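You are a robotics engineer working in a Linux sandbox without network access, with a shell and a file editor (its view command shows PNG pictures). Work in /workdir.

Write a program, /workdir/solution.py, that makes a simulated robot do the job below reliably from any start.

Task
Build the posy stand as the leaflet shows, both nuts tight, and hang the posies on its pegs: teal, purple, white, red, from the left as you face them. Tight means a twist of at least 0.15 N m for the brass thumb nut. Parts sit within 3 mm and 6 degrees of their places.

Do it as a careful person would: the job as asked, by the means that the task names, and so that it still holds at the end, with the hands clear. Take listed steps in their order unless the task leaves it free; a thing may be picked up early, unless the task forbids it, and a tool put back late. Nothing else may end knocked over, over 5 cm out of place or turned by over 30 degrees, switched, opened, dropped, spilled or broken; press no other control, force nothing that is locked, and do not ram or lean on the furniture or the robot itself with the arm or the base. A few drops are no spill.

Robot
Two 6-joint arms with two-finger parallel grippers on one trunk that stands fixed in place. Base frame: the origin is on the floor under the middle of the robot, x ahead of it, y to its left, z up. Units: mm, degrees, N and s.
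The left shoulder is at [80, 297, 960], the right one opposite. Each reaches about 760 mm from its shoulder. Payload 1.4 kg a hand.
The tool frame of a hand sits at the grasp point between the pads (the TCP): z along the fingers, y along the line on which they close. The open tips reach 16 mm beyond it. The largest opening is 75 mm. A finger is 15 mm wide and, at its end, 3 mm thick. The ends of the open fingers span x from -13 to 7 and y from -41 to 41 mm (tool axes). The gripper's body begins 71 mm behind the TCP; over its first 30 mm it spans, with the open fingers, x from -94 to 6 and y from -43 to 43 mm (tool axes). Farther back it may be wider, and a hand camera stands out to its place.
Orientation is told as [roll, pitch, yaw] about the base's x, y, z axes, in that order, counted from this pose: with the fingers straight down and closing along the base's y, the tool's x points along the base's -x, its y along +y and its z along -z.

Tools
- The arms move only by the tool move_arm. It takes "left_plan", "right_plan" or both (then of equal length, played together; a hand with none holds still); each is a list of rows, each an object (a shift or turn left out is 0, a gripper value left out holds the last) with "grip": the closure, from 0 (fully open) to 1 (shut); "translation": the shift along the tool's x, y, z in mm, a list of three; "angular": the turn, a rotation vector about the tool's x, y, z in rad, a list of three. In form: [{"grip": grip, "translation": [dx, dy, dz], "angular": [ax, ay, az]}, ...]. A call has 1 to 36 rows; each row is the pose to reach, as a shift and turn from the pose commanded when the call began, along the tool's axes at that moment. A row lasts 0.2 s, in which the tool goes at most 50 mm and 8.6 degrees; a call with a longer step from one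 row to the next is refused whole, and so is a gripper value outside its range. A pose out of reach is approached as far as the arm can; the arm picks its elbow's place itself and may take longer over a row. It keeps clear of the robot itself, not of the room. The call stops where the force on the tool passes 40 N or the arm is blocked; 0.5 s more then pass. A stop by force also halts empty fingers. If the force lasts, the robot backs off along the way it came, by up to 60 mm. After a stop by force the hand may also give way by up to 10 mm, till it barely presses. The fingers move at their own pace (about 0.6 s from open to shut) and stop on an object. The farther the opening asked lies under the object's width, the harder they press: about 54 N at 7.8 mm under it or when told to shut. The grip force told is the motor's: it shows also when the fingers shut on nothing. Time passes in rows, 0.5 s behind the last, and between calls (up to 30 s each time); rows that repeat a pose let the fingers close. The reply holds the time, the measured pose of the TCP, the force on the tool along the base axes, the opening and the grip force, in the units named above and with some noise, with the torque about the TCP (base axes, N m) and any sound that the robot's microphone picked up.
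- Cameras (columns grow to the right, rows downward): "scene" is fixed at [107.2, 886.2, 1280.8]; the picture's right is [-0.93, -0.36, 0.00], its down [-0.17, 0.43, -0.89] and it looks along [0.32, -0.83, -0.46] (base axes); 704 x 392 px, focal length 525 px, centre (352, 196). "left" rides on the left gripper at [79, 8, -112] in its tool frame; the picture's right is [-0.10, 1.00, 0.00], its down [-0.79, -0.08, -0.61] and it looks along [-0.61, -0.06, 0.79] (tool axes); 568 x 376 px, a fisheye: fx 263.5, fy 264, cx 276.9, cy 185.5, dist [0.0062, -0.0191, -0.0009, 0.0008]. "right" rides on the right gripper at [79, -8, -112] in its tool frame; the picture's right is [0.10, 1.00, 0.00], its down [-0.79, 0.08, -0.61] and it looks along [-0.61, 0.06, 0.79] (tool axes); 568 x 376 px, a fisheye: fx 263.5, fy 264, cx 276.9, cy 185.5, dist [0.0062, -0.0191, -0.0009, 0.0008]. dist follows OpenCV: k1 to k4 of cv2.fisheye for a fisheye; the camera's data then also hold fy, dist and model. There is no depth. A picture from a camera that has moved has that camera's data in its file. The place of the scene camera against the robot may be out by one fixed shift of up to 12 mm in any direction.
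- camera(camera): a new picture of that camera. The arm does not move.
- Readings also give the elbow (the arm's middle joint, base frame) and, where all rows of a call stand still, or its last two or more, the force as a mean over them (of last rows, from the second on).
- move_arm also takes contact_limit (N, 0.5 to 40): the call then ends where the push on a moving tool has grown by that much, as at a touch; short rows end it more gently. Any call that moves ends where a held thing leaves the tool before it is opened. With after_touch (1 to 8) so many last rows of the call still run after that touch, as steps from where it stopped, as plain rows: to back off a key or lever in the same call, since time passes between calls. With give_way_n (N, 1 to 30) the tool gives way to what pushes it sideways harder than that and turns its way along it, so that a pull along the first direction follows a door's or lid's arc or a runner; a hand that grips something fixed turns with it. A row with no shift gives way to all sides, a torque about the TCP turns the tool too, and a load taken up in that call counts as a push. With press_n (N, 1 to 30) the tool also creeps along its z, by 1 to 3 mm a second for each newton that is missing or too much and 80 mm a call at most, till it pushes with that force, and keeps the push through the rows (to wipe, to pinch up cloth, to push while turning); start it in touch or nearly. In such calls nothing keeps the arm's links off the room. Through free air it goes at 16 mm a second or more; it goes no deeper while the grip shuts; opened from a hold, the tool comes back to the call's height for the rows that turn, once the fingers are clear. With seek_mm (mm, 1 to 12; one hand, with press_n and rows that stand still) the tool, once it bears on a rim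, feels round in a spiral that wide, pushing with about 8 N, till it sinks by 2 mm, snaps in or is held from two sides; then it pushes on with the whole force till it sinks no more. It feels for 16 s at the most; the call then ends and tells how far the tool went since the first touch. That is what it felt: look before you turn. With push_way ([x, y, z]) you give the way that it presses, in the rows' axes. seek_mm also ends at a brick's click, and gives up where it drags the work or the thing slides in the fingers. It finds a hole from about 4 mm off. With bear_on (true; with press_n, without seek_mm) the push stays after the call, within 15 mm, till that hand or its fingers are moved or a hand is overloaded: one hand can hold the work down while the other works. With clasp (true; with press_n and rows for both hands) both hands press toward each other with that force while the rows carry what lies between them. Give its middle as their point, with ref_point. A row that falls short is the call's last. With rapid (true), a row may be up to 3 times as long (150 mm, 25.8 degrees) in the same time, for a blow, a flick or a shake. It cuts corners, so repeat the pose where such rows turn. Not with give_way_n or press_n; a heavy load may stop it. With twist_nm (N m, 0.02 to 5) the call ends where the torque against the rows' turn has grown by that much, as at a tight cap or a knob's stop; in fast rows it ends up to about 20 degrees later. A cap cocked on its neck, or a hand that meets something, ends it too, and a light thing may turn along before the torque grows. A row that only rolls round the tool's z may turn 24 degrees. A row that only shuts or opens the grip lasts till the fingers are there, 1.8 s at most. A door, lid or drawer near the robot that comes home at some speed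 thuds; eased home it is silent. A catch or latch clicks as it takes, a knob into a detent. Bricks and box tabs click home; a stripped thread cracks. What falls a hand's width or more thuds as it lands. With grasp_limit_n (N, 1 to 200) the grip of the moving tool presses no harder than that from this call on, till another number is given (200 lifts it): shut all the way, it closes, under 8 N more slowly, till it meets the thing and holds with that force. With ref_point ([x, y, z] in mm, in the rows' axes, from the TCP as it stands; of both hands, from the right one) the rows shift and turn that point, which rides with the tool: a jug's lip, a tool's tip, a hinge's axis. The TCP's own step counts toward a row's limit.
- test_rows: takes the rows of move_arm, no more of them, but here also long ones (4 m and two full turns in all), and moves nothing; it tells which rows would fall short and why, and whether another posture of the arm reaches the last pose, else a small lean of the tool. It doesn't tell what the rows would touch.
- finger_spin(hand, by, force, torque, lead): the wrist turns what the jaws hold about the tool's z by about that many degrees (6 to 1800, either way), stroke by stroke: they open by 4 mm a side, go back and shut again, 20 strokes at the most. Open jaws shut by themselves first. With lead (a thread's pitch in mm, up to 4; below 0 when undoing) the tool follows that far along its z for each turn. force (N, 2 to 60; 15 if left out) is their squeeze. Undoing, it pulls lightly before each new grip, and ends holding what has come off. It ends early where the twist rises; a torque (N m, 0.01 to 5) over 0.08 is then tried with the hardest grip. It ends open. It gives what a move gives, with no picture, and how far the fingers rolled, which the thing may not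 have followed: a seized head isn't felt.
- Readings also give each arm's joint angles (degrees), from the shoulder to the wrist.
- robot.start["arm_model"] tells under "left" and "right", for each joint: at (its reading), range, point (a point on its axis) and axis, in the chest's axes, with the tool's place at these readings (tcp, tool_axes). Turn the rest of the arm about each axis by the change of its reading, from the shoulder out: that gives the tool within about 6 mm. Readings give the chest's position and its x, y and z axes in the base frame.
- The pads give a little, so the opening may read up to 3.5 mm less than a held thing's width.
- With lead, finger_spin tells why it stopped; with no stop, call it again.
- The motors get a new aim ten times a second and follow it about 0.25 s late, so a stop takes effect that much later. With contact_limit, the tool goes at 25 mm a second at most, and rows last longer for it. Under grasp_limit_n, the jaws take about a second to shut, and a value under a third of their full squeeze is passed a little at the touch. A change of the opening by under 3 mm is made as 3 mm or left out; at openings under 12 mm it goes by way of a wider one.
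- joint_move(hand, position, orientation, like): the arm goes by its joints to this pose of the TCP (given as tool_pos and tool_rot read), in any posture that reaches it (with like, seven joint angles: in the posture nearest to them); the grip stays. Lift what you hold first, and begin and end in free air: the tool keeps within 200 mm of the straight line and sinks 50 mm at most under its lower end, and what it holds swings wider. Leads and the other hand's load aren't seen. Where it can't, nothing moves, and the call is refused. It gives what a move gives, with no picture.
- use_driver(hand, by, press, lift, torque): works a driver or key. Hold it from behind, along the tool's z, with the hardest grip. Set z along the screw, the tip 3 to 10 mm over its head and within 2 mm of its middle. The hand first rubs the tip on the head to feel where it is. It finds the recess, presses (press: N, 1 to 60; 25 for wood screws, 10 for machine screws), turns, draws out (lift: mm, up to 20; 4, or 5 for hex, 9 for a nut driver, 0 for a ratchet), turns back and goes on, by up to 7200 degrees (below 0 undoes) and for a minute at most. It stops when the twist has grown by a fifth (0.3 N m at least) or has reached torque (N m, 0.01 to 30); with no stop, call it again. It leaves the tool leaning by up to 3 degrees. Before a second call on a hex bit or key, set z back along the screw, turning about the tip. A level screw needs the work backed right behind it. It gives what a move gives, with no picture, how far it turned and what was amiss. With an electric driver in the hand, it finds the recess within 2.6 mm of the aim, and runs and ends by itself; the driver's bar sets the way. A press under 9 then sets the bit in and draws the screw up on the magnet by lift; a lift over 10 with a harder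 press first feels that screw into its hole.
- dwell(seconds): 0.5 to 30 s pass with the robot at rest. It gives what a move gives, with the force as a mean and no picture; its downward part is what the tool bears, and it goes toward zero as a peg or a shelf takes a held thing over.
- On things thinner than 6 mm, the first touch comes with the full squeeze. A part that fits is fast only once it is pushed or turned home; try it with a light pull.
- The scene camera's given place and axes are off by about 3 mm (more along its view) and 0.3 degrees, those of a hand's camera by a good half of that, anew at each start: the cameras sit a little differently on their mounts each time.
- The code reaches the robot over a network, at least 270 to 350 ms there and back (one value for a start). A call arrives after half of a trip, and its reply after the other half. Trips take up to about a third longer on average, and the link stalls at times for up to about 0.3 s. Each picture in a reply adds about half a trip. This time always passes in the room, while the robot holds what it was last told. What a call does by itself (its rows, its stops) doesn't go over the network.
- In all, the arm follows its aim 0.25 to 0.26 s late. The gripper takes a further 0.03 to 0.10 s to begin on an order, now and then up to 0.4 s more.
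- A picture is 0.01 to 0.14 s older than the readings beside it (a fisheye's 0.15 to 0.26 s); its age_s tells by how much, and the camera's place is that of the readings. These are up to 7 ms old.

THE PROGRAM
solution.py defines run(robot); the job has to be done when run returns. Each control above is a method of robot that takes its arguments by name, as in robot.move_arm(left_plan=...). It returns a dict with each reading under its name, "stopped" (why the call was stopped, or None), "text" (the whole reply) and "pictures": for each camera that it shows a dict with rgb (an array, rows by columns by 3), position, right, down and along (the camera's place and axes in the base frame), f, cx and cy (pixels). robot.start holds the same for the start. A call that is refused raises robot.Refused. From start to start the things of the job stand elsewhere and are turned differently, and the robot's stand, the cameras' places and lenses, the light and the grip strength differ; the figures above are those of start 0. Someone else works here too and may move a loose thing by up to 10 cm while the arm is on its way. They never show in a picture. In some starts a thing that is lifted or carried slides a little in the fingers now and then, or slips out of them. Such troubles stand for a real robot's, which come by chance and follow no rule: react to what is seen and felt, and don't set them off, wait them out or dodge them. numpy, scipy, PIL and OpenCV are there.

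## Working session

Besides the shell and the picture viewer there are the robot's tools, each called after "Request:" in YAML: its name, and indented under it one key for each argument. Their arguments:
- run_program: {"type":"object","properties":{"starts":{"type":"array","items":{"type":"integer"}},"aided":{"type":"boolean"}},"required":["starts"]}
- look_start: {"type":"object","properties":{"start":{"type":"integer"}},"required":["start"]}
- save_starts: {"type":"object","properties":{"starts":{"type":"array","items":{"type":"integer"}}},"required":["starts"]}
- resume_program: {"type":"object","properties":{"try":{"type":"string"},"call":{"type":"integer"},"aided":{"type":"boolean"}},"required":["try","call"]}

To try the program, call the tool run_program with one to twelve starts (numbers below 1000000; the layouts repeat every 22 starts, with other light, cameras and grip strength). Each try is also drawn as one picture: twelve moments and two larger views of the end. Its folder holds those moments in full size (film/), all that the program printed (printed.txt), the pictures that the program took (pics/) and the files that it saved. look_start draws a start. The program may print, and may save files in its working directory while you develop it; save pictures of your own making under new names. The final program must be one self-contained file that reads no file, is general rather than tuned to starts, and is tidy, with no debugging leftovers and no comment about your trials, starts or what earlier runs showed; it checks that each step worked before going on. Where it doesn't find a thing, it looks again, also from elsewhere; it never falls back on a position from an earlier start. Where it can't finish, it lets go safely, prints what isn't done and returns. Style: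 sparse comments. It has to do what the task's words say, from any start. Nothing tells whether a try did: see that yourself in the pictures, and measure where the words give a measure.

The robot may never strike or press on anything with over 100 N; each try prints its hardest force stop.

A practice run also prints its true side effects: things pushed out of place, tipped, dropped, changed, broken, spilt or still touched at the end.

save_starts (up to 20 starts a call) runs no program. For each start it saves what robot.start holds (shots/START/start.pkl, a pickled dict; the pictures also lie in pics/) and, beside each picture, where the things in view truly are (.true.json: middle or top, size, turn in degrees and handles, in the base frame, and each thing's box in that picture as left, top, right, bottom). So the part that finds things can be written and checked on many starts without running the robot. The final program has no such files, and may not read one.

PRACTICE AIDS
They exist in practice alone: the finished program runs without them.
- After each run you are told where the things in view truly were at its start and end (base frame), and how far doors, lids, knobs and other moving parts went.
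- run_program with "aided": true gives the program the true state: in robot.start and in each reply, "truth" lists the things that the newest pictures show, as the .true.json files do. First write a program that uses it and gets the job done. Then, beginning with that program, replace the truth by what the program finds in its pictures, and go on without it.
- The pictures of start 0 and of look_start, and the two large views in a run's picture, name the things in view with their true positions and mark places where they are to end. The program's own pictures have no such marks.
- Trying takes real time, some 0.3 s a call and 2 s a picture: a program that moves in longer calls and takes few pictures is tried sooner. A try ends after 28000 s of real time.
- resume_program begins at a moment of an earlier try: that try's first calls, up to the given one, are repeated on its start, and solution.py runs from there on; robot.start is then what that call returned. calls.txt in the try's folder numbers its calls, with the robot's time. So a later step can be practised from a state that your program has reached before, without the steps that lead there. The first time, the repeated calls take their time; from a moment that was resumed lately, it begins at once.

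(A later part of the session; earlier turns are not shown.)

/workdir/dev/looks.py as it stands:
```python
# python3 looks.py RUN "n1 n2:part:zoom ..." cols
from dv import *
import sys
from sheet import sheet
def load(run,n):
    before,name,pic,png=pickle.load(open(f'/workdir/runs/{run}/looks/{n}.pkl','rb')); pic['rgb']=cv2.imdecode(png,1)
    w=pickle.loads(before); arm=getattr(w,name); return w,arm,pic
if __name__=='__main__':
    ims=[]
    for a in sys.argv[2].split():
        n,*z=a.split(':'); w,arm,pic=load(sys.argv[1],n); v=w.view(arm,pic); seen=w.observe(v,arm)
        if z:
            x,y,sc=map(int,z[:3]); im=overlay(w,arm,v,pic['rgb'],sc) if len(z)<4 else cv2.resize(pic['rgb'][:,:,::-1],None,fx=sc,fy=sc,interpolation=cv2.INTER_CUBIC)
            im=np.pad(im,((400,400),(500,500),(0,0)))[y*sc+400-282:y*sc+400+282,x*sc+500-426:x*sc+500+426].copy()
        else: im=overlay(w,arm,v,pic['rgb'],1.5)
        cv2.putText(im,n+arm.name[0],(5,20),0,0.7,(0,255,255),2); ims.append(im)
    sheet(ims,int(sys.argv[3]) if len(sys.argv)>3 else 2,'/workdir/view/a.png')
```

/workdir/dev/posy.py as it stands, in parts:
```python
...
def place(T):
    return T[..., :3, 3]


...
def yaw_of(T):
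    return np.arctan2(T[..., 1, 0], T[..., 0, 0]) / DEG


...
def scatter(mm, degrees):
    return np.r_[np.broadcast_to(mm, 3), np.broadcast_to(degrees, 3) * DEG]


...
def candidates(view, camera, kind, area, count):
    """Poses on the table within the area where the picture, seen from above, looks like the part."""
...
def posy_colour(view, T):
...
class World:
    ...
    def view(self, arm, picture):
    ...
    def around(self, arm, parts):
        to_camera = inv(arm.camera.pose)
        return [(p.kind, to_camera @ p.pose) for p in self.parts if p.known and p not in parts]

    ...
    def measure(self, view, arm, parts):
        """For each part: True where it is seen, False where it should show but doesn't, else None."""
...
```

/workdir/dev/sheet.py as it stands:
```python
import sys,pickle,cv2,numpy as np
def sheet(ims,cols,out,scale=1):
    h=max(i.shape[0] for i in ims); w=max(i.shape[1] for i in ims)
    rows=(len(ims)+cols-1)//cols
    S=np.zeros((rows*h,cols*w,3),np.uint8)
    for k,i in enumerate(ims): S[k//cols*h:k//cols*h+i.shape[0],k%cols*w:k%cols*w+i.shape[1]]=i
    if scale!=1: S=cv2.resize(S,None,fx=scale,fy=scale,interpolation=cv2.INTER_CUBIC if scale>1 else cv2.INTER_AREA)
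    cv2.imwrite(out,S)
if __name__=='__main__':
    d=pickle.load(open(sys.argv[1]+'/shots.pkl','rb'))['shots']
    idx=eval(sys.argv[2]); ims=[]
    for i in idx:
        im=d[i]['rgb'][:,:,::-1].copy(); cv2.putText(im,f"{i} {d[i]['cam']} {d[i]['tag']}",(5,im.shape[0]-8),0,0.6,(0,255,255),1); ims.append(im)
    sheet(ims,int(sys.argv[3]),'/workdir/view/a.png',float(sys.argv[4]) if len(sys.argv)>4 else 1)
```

Request:
run_program:
  starts: [4,9]
  aided: true

```text
start 4: the program crashed; ended at 271 s after 101 calls; force stops 0; side effects: none; picture: runs/023_start4/film.png
truly, at the start (base frame, mm): stand base middle [557.0, -4.0, 753.0], turned -80.0 degrees; square post middle [498.0, 206.0, 751.0], turned -94.0 degrees; square post middle [545.0, 306.0, 751.0], turned -97.0 degrees; peg rail middle [407.0, 8.0, 751.0], turned -88.0 degrees; teal posy middle [504.0, -319.0, 751.0], turned -97.0 degrees; purple posy middle [300.0, -302.0, 751.0], turned -90.0 degrees; white posy middle [284.0, -224.0, 751.0], turned -86.0 degrees; red posy middle [559.0, -227.0, 751.0], turned -76.0 degrees; brass thumb nut middle [312.0, -12.0, 747.0], turned -15.0 degrees; brass thumb nut middle [242.0, -68.0, 747.0], turned -104.0 degrees
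truly, at the end (base frame, mm): stand base middle [556.0, -4.0, 753.0], turned -80.0 degrees; square post middle [578.0, -137.0, 860.0], turned -80.0 degrees; square post middle [545.0, 306.0, 751.0], turned -97.0 degrees; peg rail middle [407.0, 8.0, 751.0], turned -88.0 degrees; teal posy middle [504.0, -319.0, 751.0], turned -97.0 degrees; purple posy middle [300.0, -302.0, 751.0], turned -90.0 degrees; white posy middle [284.0, -224.0, 751.0], turned -86.0 degrees; red posy middle [559.0, -227.0, 751.0], turned -76.0 degrees; brass thumb nut middle [312.0, -12.0, 747.0], turned -15.0 degrees; brass thumb nut middle [242.0, -68.0, 747.0], turned -104.0 degrees; red berry cluster middle [522.0, 467.0, 766.0], turned 169.0 degrees; teal succulent middle [600.0, 467.0, 765.0], turned -117.0 degrees; drilled board middle [600.0, 505.0, 749.0], turned -90.0 degrees; cream rose middle [522.0, 543.0, 766.0], turned 132.0 degrees; cream rose middle [600.0, 543.0, 766.0], turned -154.0 degrees; pine cone middle [678.0, 543.0, 770.0], turned -80.0 degrees
[34 97] MARK survey
[86 234] SETBACK in confirm : the post isn't where it was
[95 256] SETBACK in confirm : the post isn't where it was
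[101 270] SETBACK in confirm : the post isn't where it was
[101 270] END cpu 36
Traceback (most recent call last):
  File "solution.py", line 15, in run
    retry(job.plant_post,post,side)
    ~~~~~^^^^^^^^^^^^^^^^^^^^^^^^^^
  File "solution.py", line 8, in retry
    raise Setback('gave up')
posy.Setback: gave up

start 9: the program crashed; ended at 204 s after 73 calls; force stops 0; side effects: none; picture: runs/023_start9/film.png
truly, at the start (base frame, mm): stand base middle [515.0, 105.0, 753.0], turned -98.0 degrees; square post middle [513.0, 319.0, 751.0], turned -85.0 degrees; square post middle [432.0, 405.0, 751.0], turned -80.0 degrees; peg rail middle [327.0, 142.0, 751.0], turned -80.0 degrees; teal posy middle [461.0, -209.0, 751.0], turned -97.0 degrees; purple posy middle [247.0, -214.0, 751.0], turned -102.0 degrees; white posy middle [293.0, -116.0, 751.0], turned -89.0 degrees; red posy middle [458.0, -113.0, 751.0], turned -88.0 degrees; brass thumb nut middle [230.0, 45.0, 747.0], turned 103.0 degrees; brass thumb nut middle [211.0, -45.0, 747.0], turned -104.0 degrees
truly, at the end (base frame, mm): stand base middle [515.0, 105.0, 753.0], turned -98.0 degrees; square post middle [513.0, 319.0, 751.0], turned -85.0 degrees; square post middle [432.0, 405.0, 751.0], turned -80.0 degrees; peg rail middle [327.0, 142.0, 751.0], turned -80.0 degrees; teal posy middle [461.0, -209.0, 751.0], turned -97.0 degrees; purple posy middle [247.0, -214.0, 751.0], turned -102.0 degrees; white posy middle [293.0, -116.0, 751.0], turned -89.0 degrees; red posy middle [458.0, -113.0, 751.0], turned -88.0 degrees; brass thumb nut middle [230.0, 45.0, 747.0], turned 103.0 degrees; brass thumb nut middle [211.0, -45.0, 747.0], turned -104.0 degrees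; posy stand leaflet middle [776.0, 207.0, 873.0], turned -98.0 degrees
[73 204] SETBACK in find : can't find the purple
[73 204] END cpu 40
Traceback (most recent call last):
  File "solution.py", line 12, in run
    job.survey(); mark(job,'survey')
    ~~~~~~~~~~^^
  File "/workdir/dev/harness.py", line 45, in g
    try: return f(self,*a,**k)
                ~^^^^^^^^^^^^^
  File "/workdir/dev/posy.py", line 1136, in survey
    self.find(part)
    ~~~~~~~~~^^^^^^
  File "/workdir/dev/harness.py", line 45, in g
    try: return f(self,*a,**k)
                ~^^^^^^^^^^^^^
  File "/workdir/dev/posy.py", line 1165, in find
    raise Setback("can't find the " + part.name)
posy.Setback: can't find the purple
```

```bash
cd /workdir/dev; grep -v "play" ../runs/023_start4/log.txt | tail -42; echo; grep -v "play" ../runs/023_start9/log.txt | cut -c1-220 | tail -34
```

```text
[65 187] look right base+1.00/1.00 post+0.89/0.44 0.3s
[66 187] look left base+0.76/0.34 post+0.91/0.63 teal+0.68/0.65 red+0.81/0.72 0.2s
[66 187] > align right
[68 192] look right base+0.97/0.82 post+0.88/0.86 post+0.82/0.44 0.3s
[69 192] look left base+0.93/0.66 post+0.90/0.50 teal+0.72/0.69 red+0.81/0.67 0.3s
[72 200] look right base+0.97/0.82 post+0.79/0.77 post+0.82/0.44 0.3s
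[73 200] look left base+0.91/0.64 post+0.91/0.54 teal+0.69/0.66 red+0.86/0.71 0.2s
[74 205] > align right
[77 211] look right base+1.00/1.00 post+0.91/0.90 post+0.83/0.44 0.3s
[78 211] look left base+0.92/0.74 post+0.90/0.46 teal+0.66/0.65 red+0.88/0.72 0.3s
[81 224] > let_go right 45
[83 228] > plant_post post -1
[83 228] > fetch post
[83 228] > make_ready post
[83 228] > find post
[83 228] > plan post
[83 228] > pick left post
[85 234] > confirm left post
[86 234] look left base!0.58/0.32 post!0.94/0.81 0.4s
[86 234] SETBACK in confirm : the post isn't where it was
[86 234] > plant_post post -1
[86 234] > fetch post
[86 234] > make_ready post
[86 234] > find post
[89 241] look left base+0.72/0.46 rail+0.97/0.92 post+0.83/0.84 2.4s
[92 248] look left base+0.97/0.76 rail+0.91/0.84 teal+0.60/0.67 white+0.63/0.65 nut+0.95/0.91 post+0.94/0.81 2.2s
[92 248] > plan post
[92 248] > pick left post
[94 256] > confirm left post
[95 256] look left base!0.58/0.34 post!0.98/0.81 0.3s
[95 256] SETBACK in confirm : the post isn't where it was
[95 256] > plant_post post -1
[95 256] > fetch post
[95 256] > make_ready post
[95 256] > find post
[98 264] look left base+0.86/0.75 rail+0.83/0.76 post+0.98/0.81 1.5s
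[98 264] > plan post
[98 264] > pick left post
[100 270] > confirm left post
[101 270] look left base!0.57/0.33 post!0.96/0.81 0.4s
[101 270] SETBACK in confirm : the post isn't where it was
[101 270] END cpu 36

[0 0] > survey
[8 15] look left base+ post+ teal+ red+ 8.4s
[10 27] look left base+0.83/0.66 post+0.90/0.85 teal+0.85/0.77 red+0.95/0.91 3.9s
[12 35] look left base+0.79/0.57 post+0.96/0.88 teal+0.90/0.82 red+0.80/0.78 rail+ post+ 3.4s
[15 47] look left base+0.78/0.51 rail+0.91/0.77 red+0.84/0.83 nut+ nut+ 1.0s
[17 54] look left base+0.85/0.52 post+0.97/0.89 teal+0.60/0.63 red+0.64/0.66 0.8s
[19 60] look left base+0.77/0.50 rail+0.83/0.65 post+0.69/0.49 post+0.95/0.81 nut+0.93/0.87 nut+1.00/1.00 0.8s
[22 70] look right base+0.97/0.87 rail+0.95/0.87 post+0.96/0.95 post+0.99/0.92 teal+0.95/0.94 red+0.85/0.84 nut+0.77/0.74 0.8s
[24 73] look right base+0.94/0.85 rail+0.97/0.91 post+0.98/0.93 post+0.99/0.97 teal+0.99/0.99 red+0.91/0.89 1.0s
[26 79] look right base+0.90/0.61 rail+1.00/1.00 post+0.96/0.93 teal+0.94/0.93 red+0.93/0.85 0.8s
[29 88] look right base+0.93/0.85 rail+0.70/0.51 red+0.84/0.74 nut+0.83/0.74 nut+1.00/1.00 white+ 0.9s
[31 95] look right base+0.78/0.63 rail+0.92/0.79 post+0.91/0.85 post+0.85/0.76 teal+0.87/0.74 red+0.94/0.88 1.0s
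[33 102] look right rail+0.96/0.94 post+0.95/0.91 post+0.99/0.95 teal+0.88/0.85 white+0.95/0.89 nut+0.75/0.67 nut+0.98/0.96 0.9s
[34 107] > find base
[34 107] > find rail
[34 107] > find post
[34 107] > find post
[34 107] > find teal
[34 107] > find purple
[37 113] look left base+0.74/0.48 post+0.94/0.64 post+0.97/0.77 0.6s
[40 120] look left base+0.82/0.57 rail+0.87/0.69 post+0.94/0.85 post+0.95/0.75 white+0.99/0.98 nut+0.95/0.90 nut+0.97/0.94 0.7s
[43 128] look right base+0.90/0.81 rail+0.67/0.50 post+0.96/0.90 post+0.99/0.95 red+0.89/0.85 0.8s
[46 133] look right base+0.98/0.84 rail!0.61/0.23 post+0.97/0.94 post+0.98/0.94 teal+0.81/0.74 red+0.89/0.79 0.9s
[49 138] look left base+0.83/0.61 rail+0.95/0.87 post+0.89/0.87 teal+0.98/0.97 white+0.72/0.65 nut+0.91/0.83 0.6s
[52 144] look right base+0.87/0.43 rail+0.76/0.17 post+0.93/0.80 post+0.84/0.66 red+0.97/0.92 0.7s
[55 151] look left base+0.88/0.79 rail+0.99/0.96 post+0.92/0.70 post+0.96/0.90 teal+1.00/1.00 white+0.97/0.92 red+0.79/0.79 0.9s
[58 156] look left base+0.98/0.82 post+0.95/0.74 0.8s
[62 170] look left white+0.91/0.78 nut+0.78/0.65 1.0s
[65 176] look right base+0.92/0.87 post+0.96/0.92 post+0.97/0.95 teal+0.98/0.92 red+0.88/0.81 0.7s
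[69 191] look left base+0.96/0.86 post+0.91/0.60 post+0.92/0.80 0.8s
[73 204] look right base+0.75/0.54 rail+1.00/0.99 post+0.95/0.84 post+0.99/0.95 1.0s
[73 204] SETBACK in find : can't find the purple
[73 204] END cpu 40
```

```bash
cd /workdir/dev; export OMP_NUM_THREADS=1 OPENBLAS_NUM_THREADS=1; ls ../runs/023_start4/looks | sort -n | tr '\n' ' '; python3 looks.py 023_start4 "86 95 101 98" 2 2>&1 | tail -3
```

```text
8.pkl 10.pkl 12.pkl 15.pkl 17.pkl 19.pkl 22.pkl 24.pkl 26.pkl 29.pkl 31.pkl 33.pkl 37.pkl 45.pkl 54.pkl 65.pkl 66.pkl 68.pkl 69.pkl 72.pkl 73.pkl 77.pkl 78.pkl 86.pkl 89.pkl 92.pkl 95.pkl 98.pkl 101.pkl 
```

View /workdir/view/a.png

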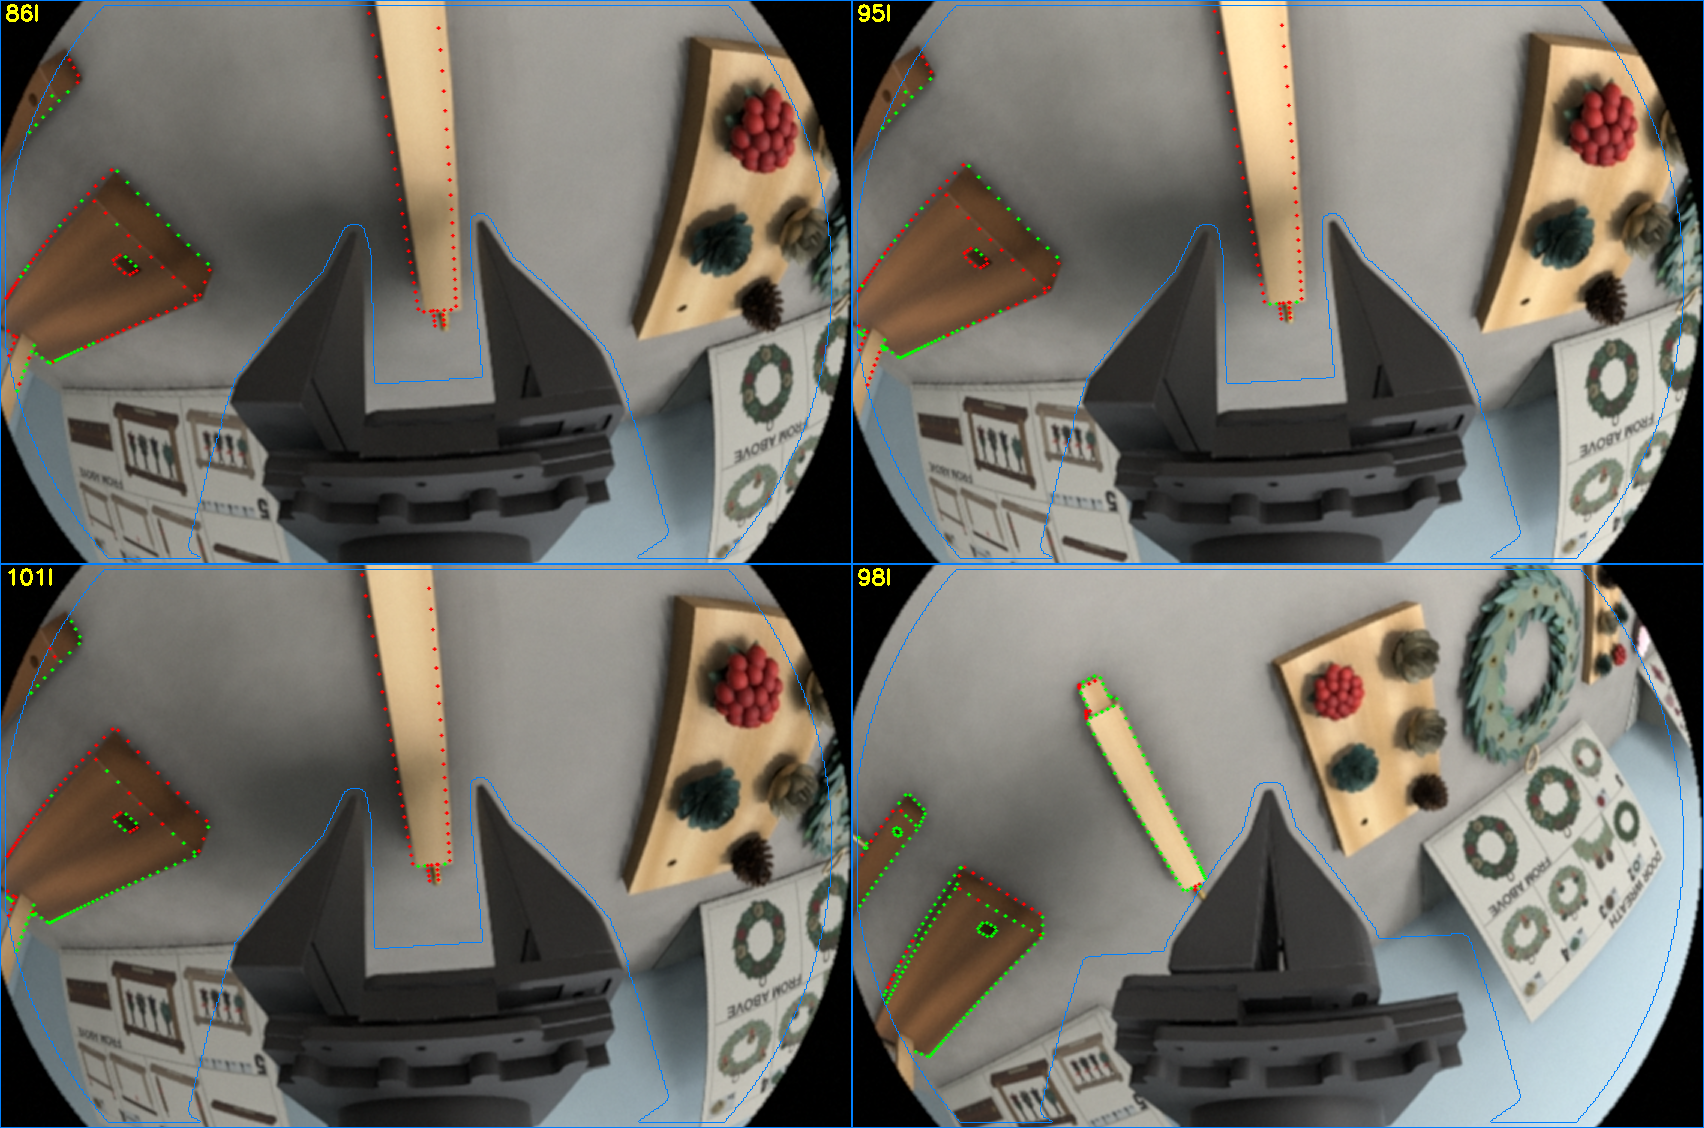

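```bash
cd /workdir/dev; export OMP_NUM_THREADS=1 OPENBLAS_NUM_THREADS=1; python3 looks.py 023_start9 "22 26 29 33 55 62" 2 2>&1 | tail -3
```

```text
(no output)
```

View /workdir/view/a.png

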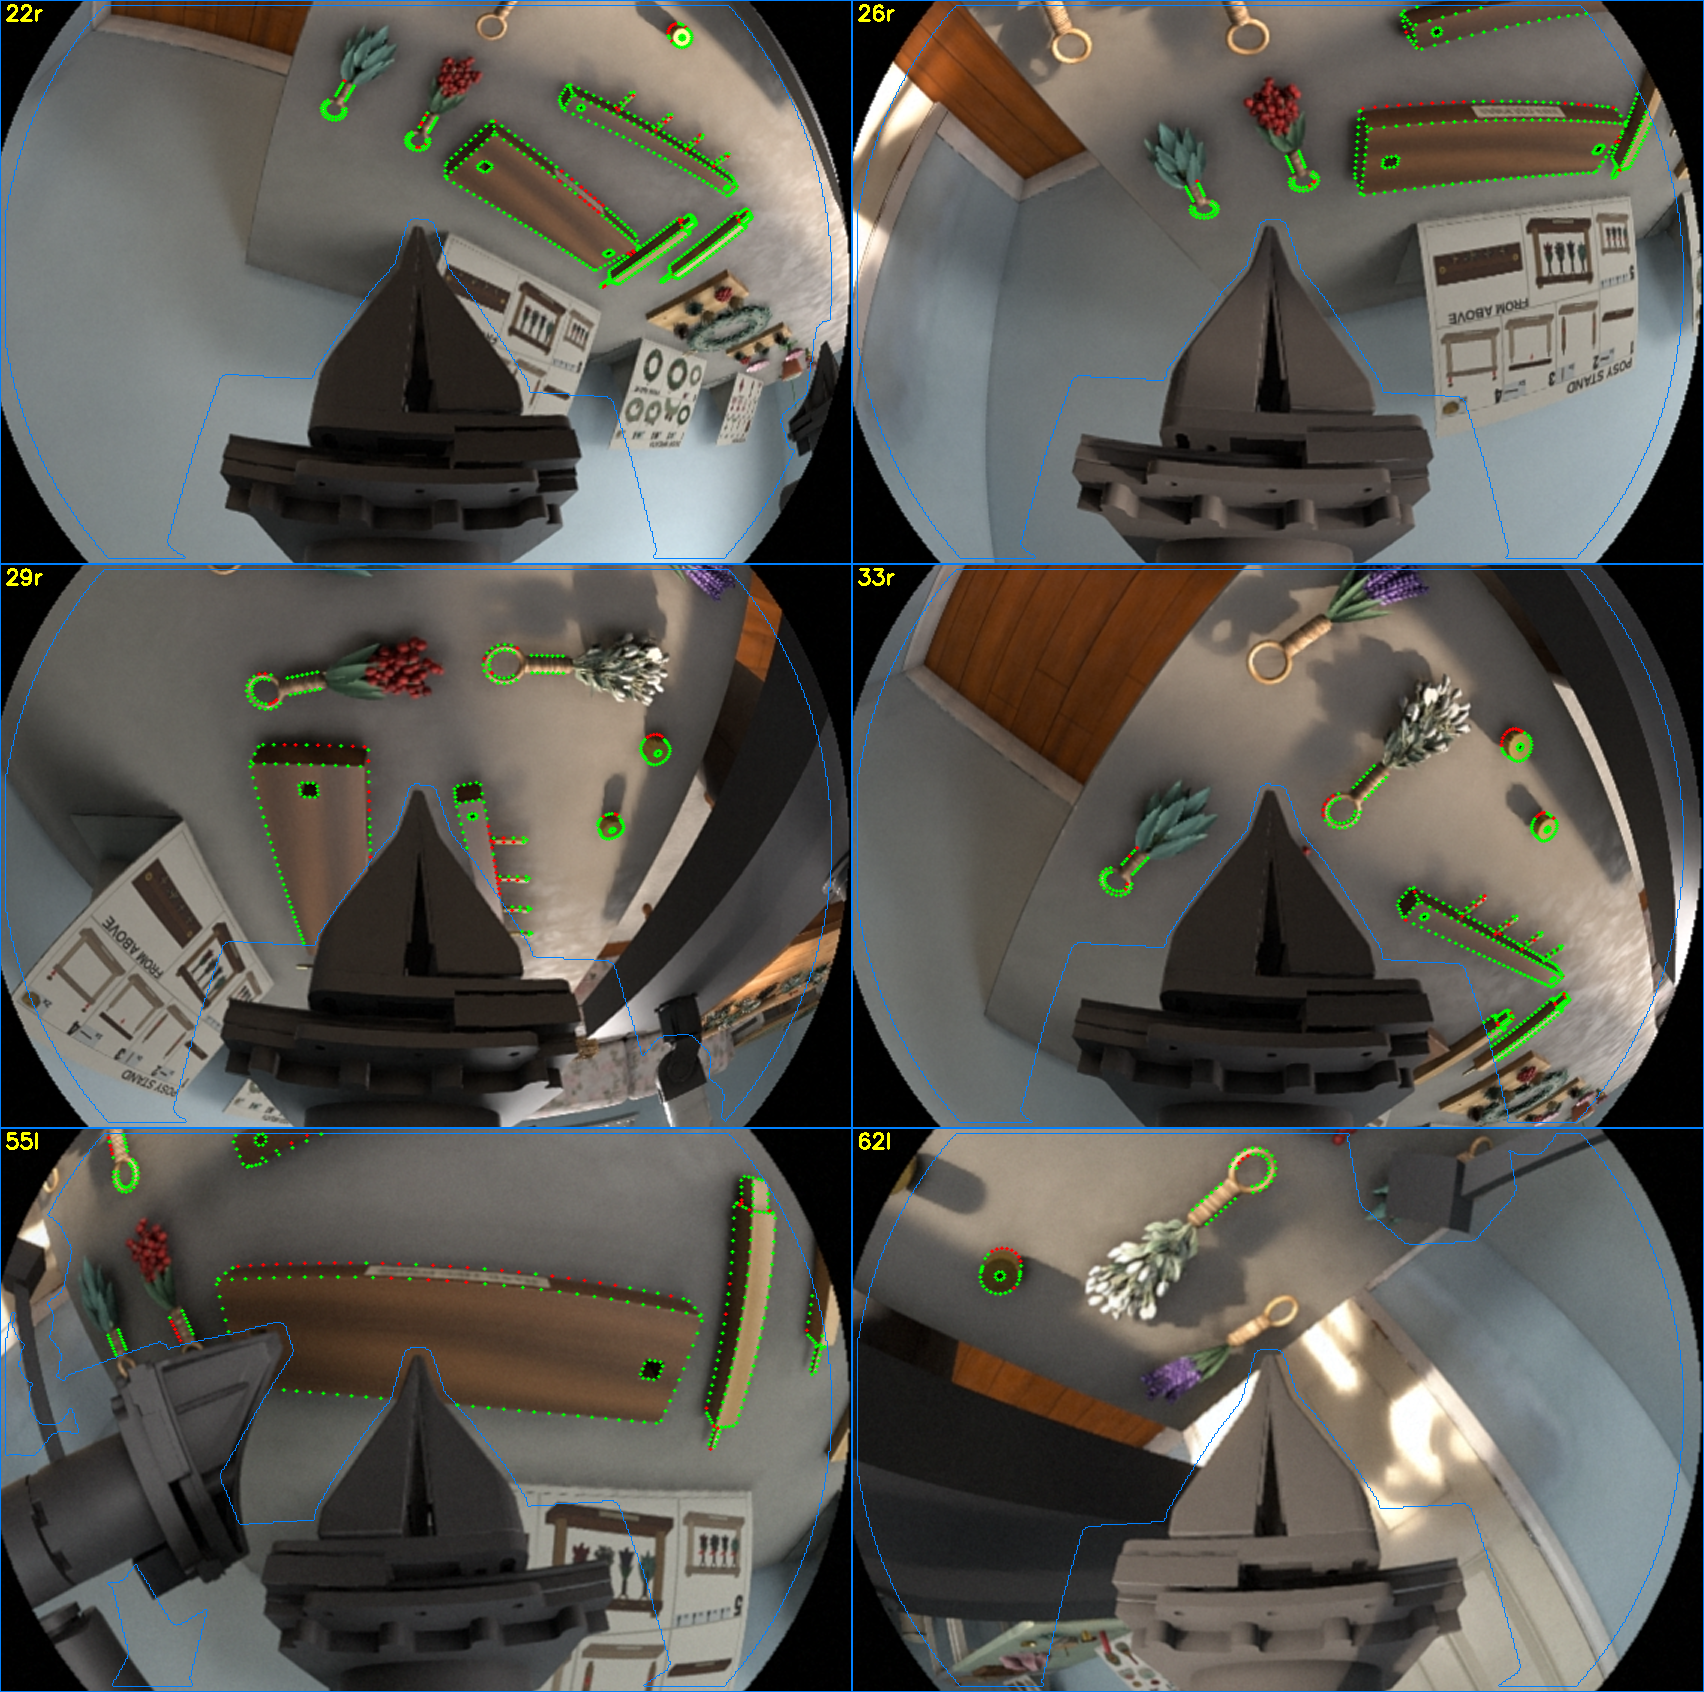

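```bash
cd /workdir/dev; export OMP_NUM_THREADS=1 OPENBLAS_NUM_THREADS=1
cat > q3.py <<'E'
from looks import *
run=sys.argv[1]; ims=[]
for n in sys.argv[3].split():
    w,arm,pic=load(run,n); v=w.view(arm,pic); kind=globals()[sys.argv[2]]
    w.measure(v,arm,[p for p in w.parts if p.known])
    cam=arm.camera.pose
    for ch in candidates(v,cam,kind,w.AREA,8):
        for T in ch:
            e,=fit(v,[(kind,inv(cam)@T)],np.diag(scatter((6,6,8),(2,2,4))**2),w.around(arm,[p for p in w.parts if p.kind is kind]),w.rng)
            print(n,place(T).round(),round(yaw_of(T)),e and (round(e.match,2),round(e.firm,2),round(e.share,2),round(e.weight.sum()),posy_colour(v,e.pose) if kind is POSY else ''))
    ims+= [np.uint8(np.clip(v.rgb[:,:,::-1],0,255)),cv2.cvtColor(np.uint8(v.wood*255),cv2.COLOR_GRAY2BGR)]
sheet(ims,2,'/workdir/view/a.png')
E
python3 q3.py 023_start9 POSY "29 33 62"
```

```text
29 [ 455. -121.  751.] 8 (np.float64(0.85), np.float64(0.75), np.float64(1.0), 44, 'red')
29 [ 290. -121.  751.] 0 (np.float64(0.93), np.float64(0.86), np.float64(1.0), 44, 'white')
29 [ 365. -118.  751.] 0 (np.float64(0.5), np.float64(0.47), np.float64(1.0), 44, None)
29 [692. 191. 751.] 64 (np.float64(0.36), np.float64(0.46), np.float64(0.95), 18, None)
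29 [383. -79. 751.] -56 (np.float64(0.43), np.float64(0.35), np.float64(1.0), 44, None)
29 [ 383. -157.  751.] 56 (np.float64(0.39), np.float64(0.38), np.float64(1.0), 44, None)
29 [449. -91. 751.] -144 (np.float64(0.47), np.float64(0.45), np.float64(1.0), 44, None)
29 [731. 266. 751.] -120 (np.float64(0.4), np.float64(0.47), np.float64(0.86), 16, None)
33 [ 455. -211.  751.] -8 (np.float64(0.9), np.float64(0.85), np.float64(1.0), 43, 'teal')
33 [ 287. -127.  751.] 8 (np.float64(0.88), np.float64(0.8), np.float64(1.0), 44, 'white')
33 [344.  50. 751.] -72 (np.float64(0.61), np.float64(0.69), np.float64(0.48), 19, None)
33 [437. 341. 751.] -120 (np.float64(0.43), np.float64(0.73), np.float64(0.55), 12, None)
33 [320. 230. 751.] 96 None
33 [377. 356. 751.] 160 (np.float64(0.66), np.float64(0.82), np.float64(0.66), 17, None)
33 [ 239. -226.  751.] 0 (np.float64(0.64), np.float64(0.5), np.float64(1.0), 44, None)
33 [359. 416. 751.] -128 (np.float64(0.53), np.float64(0.85), np.float64(0.52), 10, None)
62 [ 287. -112.  751.] -8 (np.float64(0.9), np.float64(0.78), np.float64(1.0), 44, 'white')
62 [ 242. -214.  751.] -16 (np.float64(0.68), np.float64(0.58), np.float64(1.0), 44, 'purple')
62 [ 152. -181.  751.] -112 (np.float64(0.34), np.float64(0.31), np.float64(1.0), 38, None)
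62 [152. -67. 751.] 112 (np.float64(0.19), np.float64(0.19), np.float64(1.0), 44, None)
62 [ 317. -214.  751.] -176 (np.float64(0.27), np.float64(0.16), np.float64(1.0), 44, None)
62 [ 308. -250.  751.] 144 (np.float64(0.27), np.float64(0.22), np.float64(1.0), 44, 'white')
62 [ 152. -124.  751.] 112 (np.float64(0.28), np.float64(0.28), np.float64(1.0), 44, None)
62 [ 227. -271.  751.] -168 (np.float64(0.41), np.float64(0.28), np.float64(0.75), 29, None)
```

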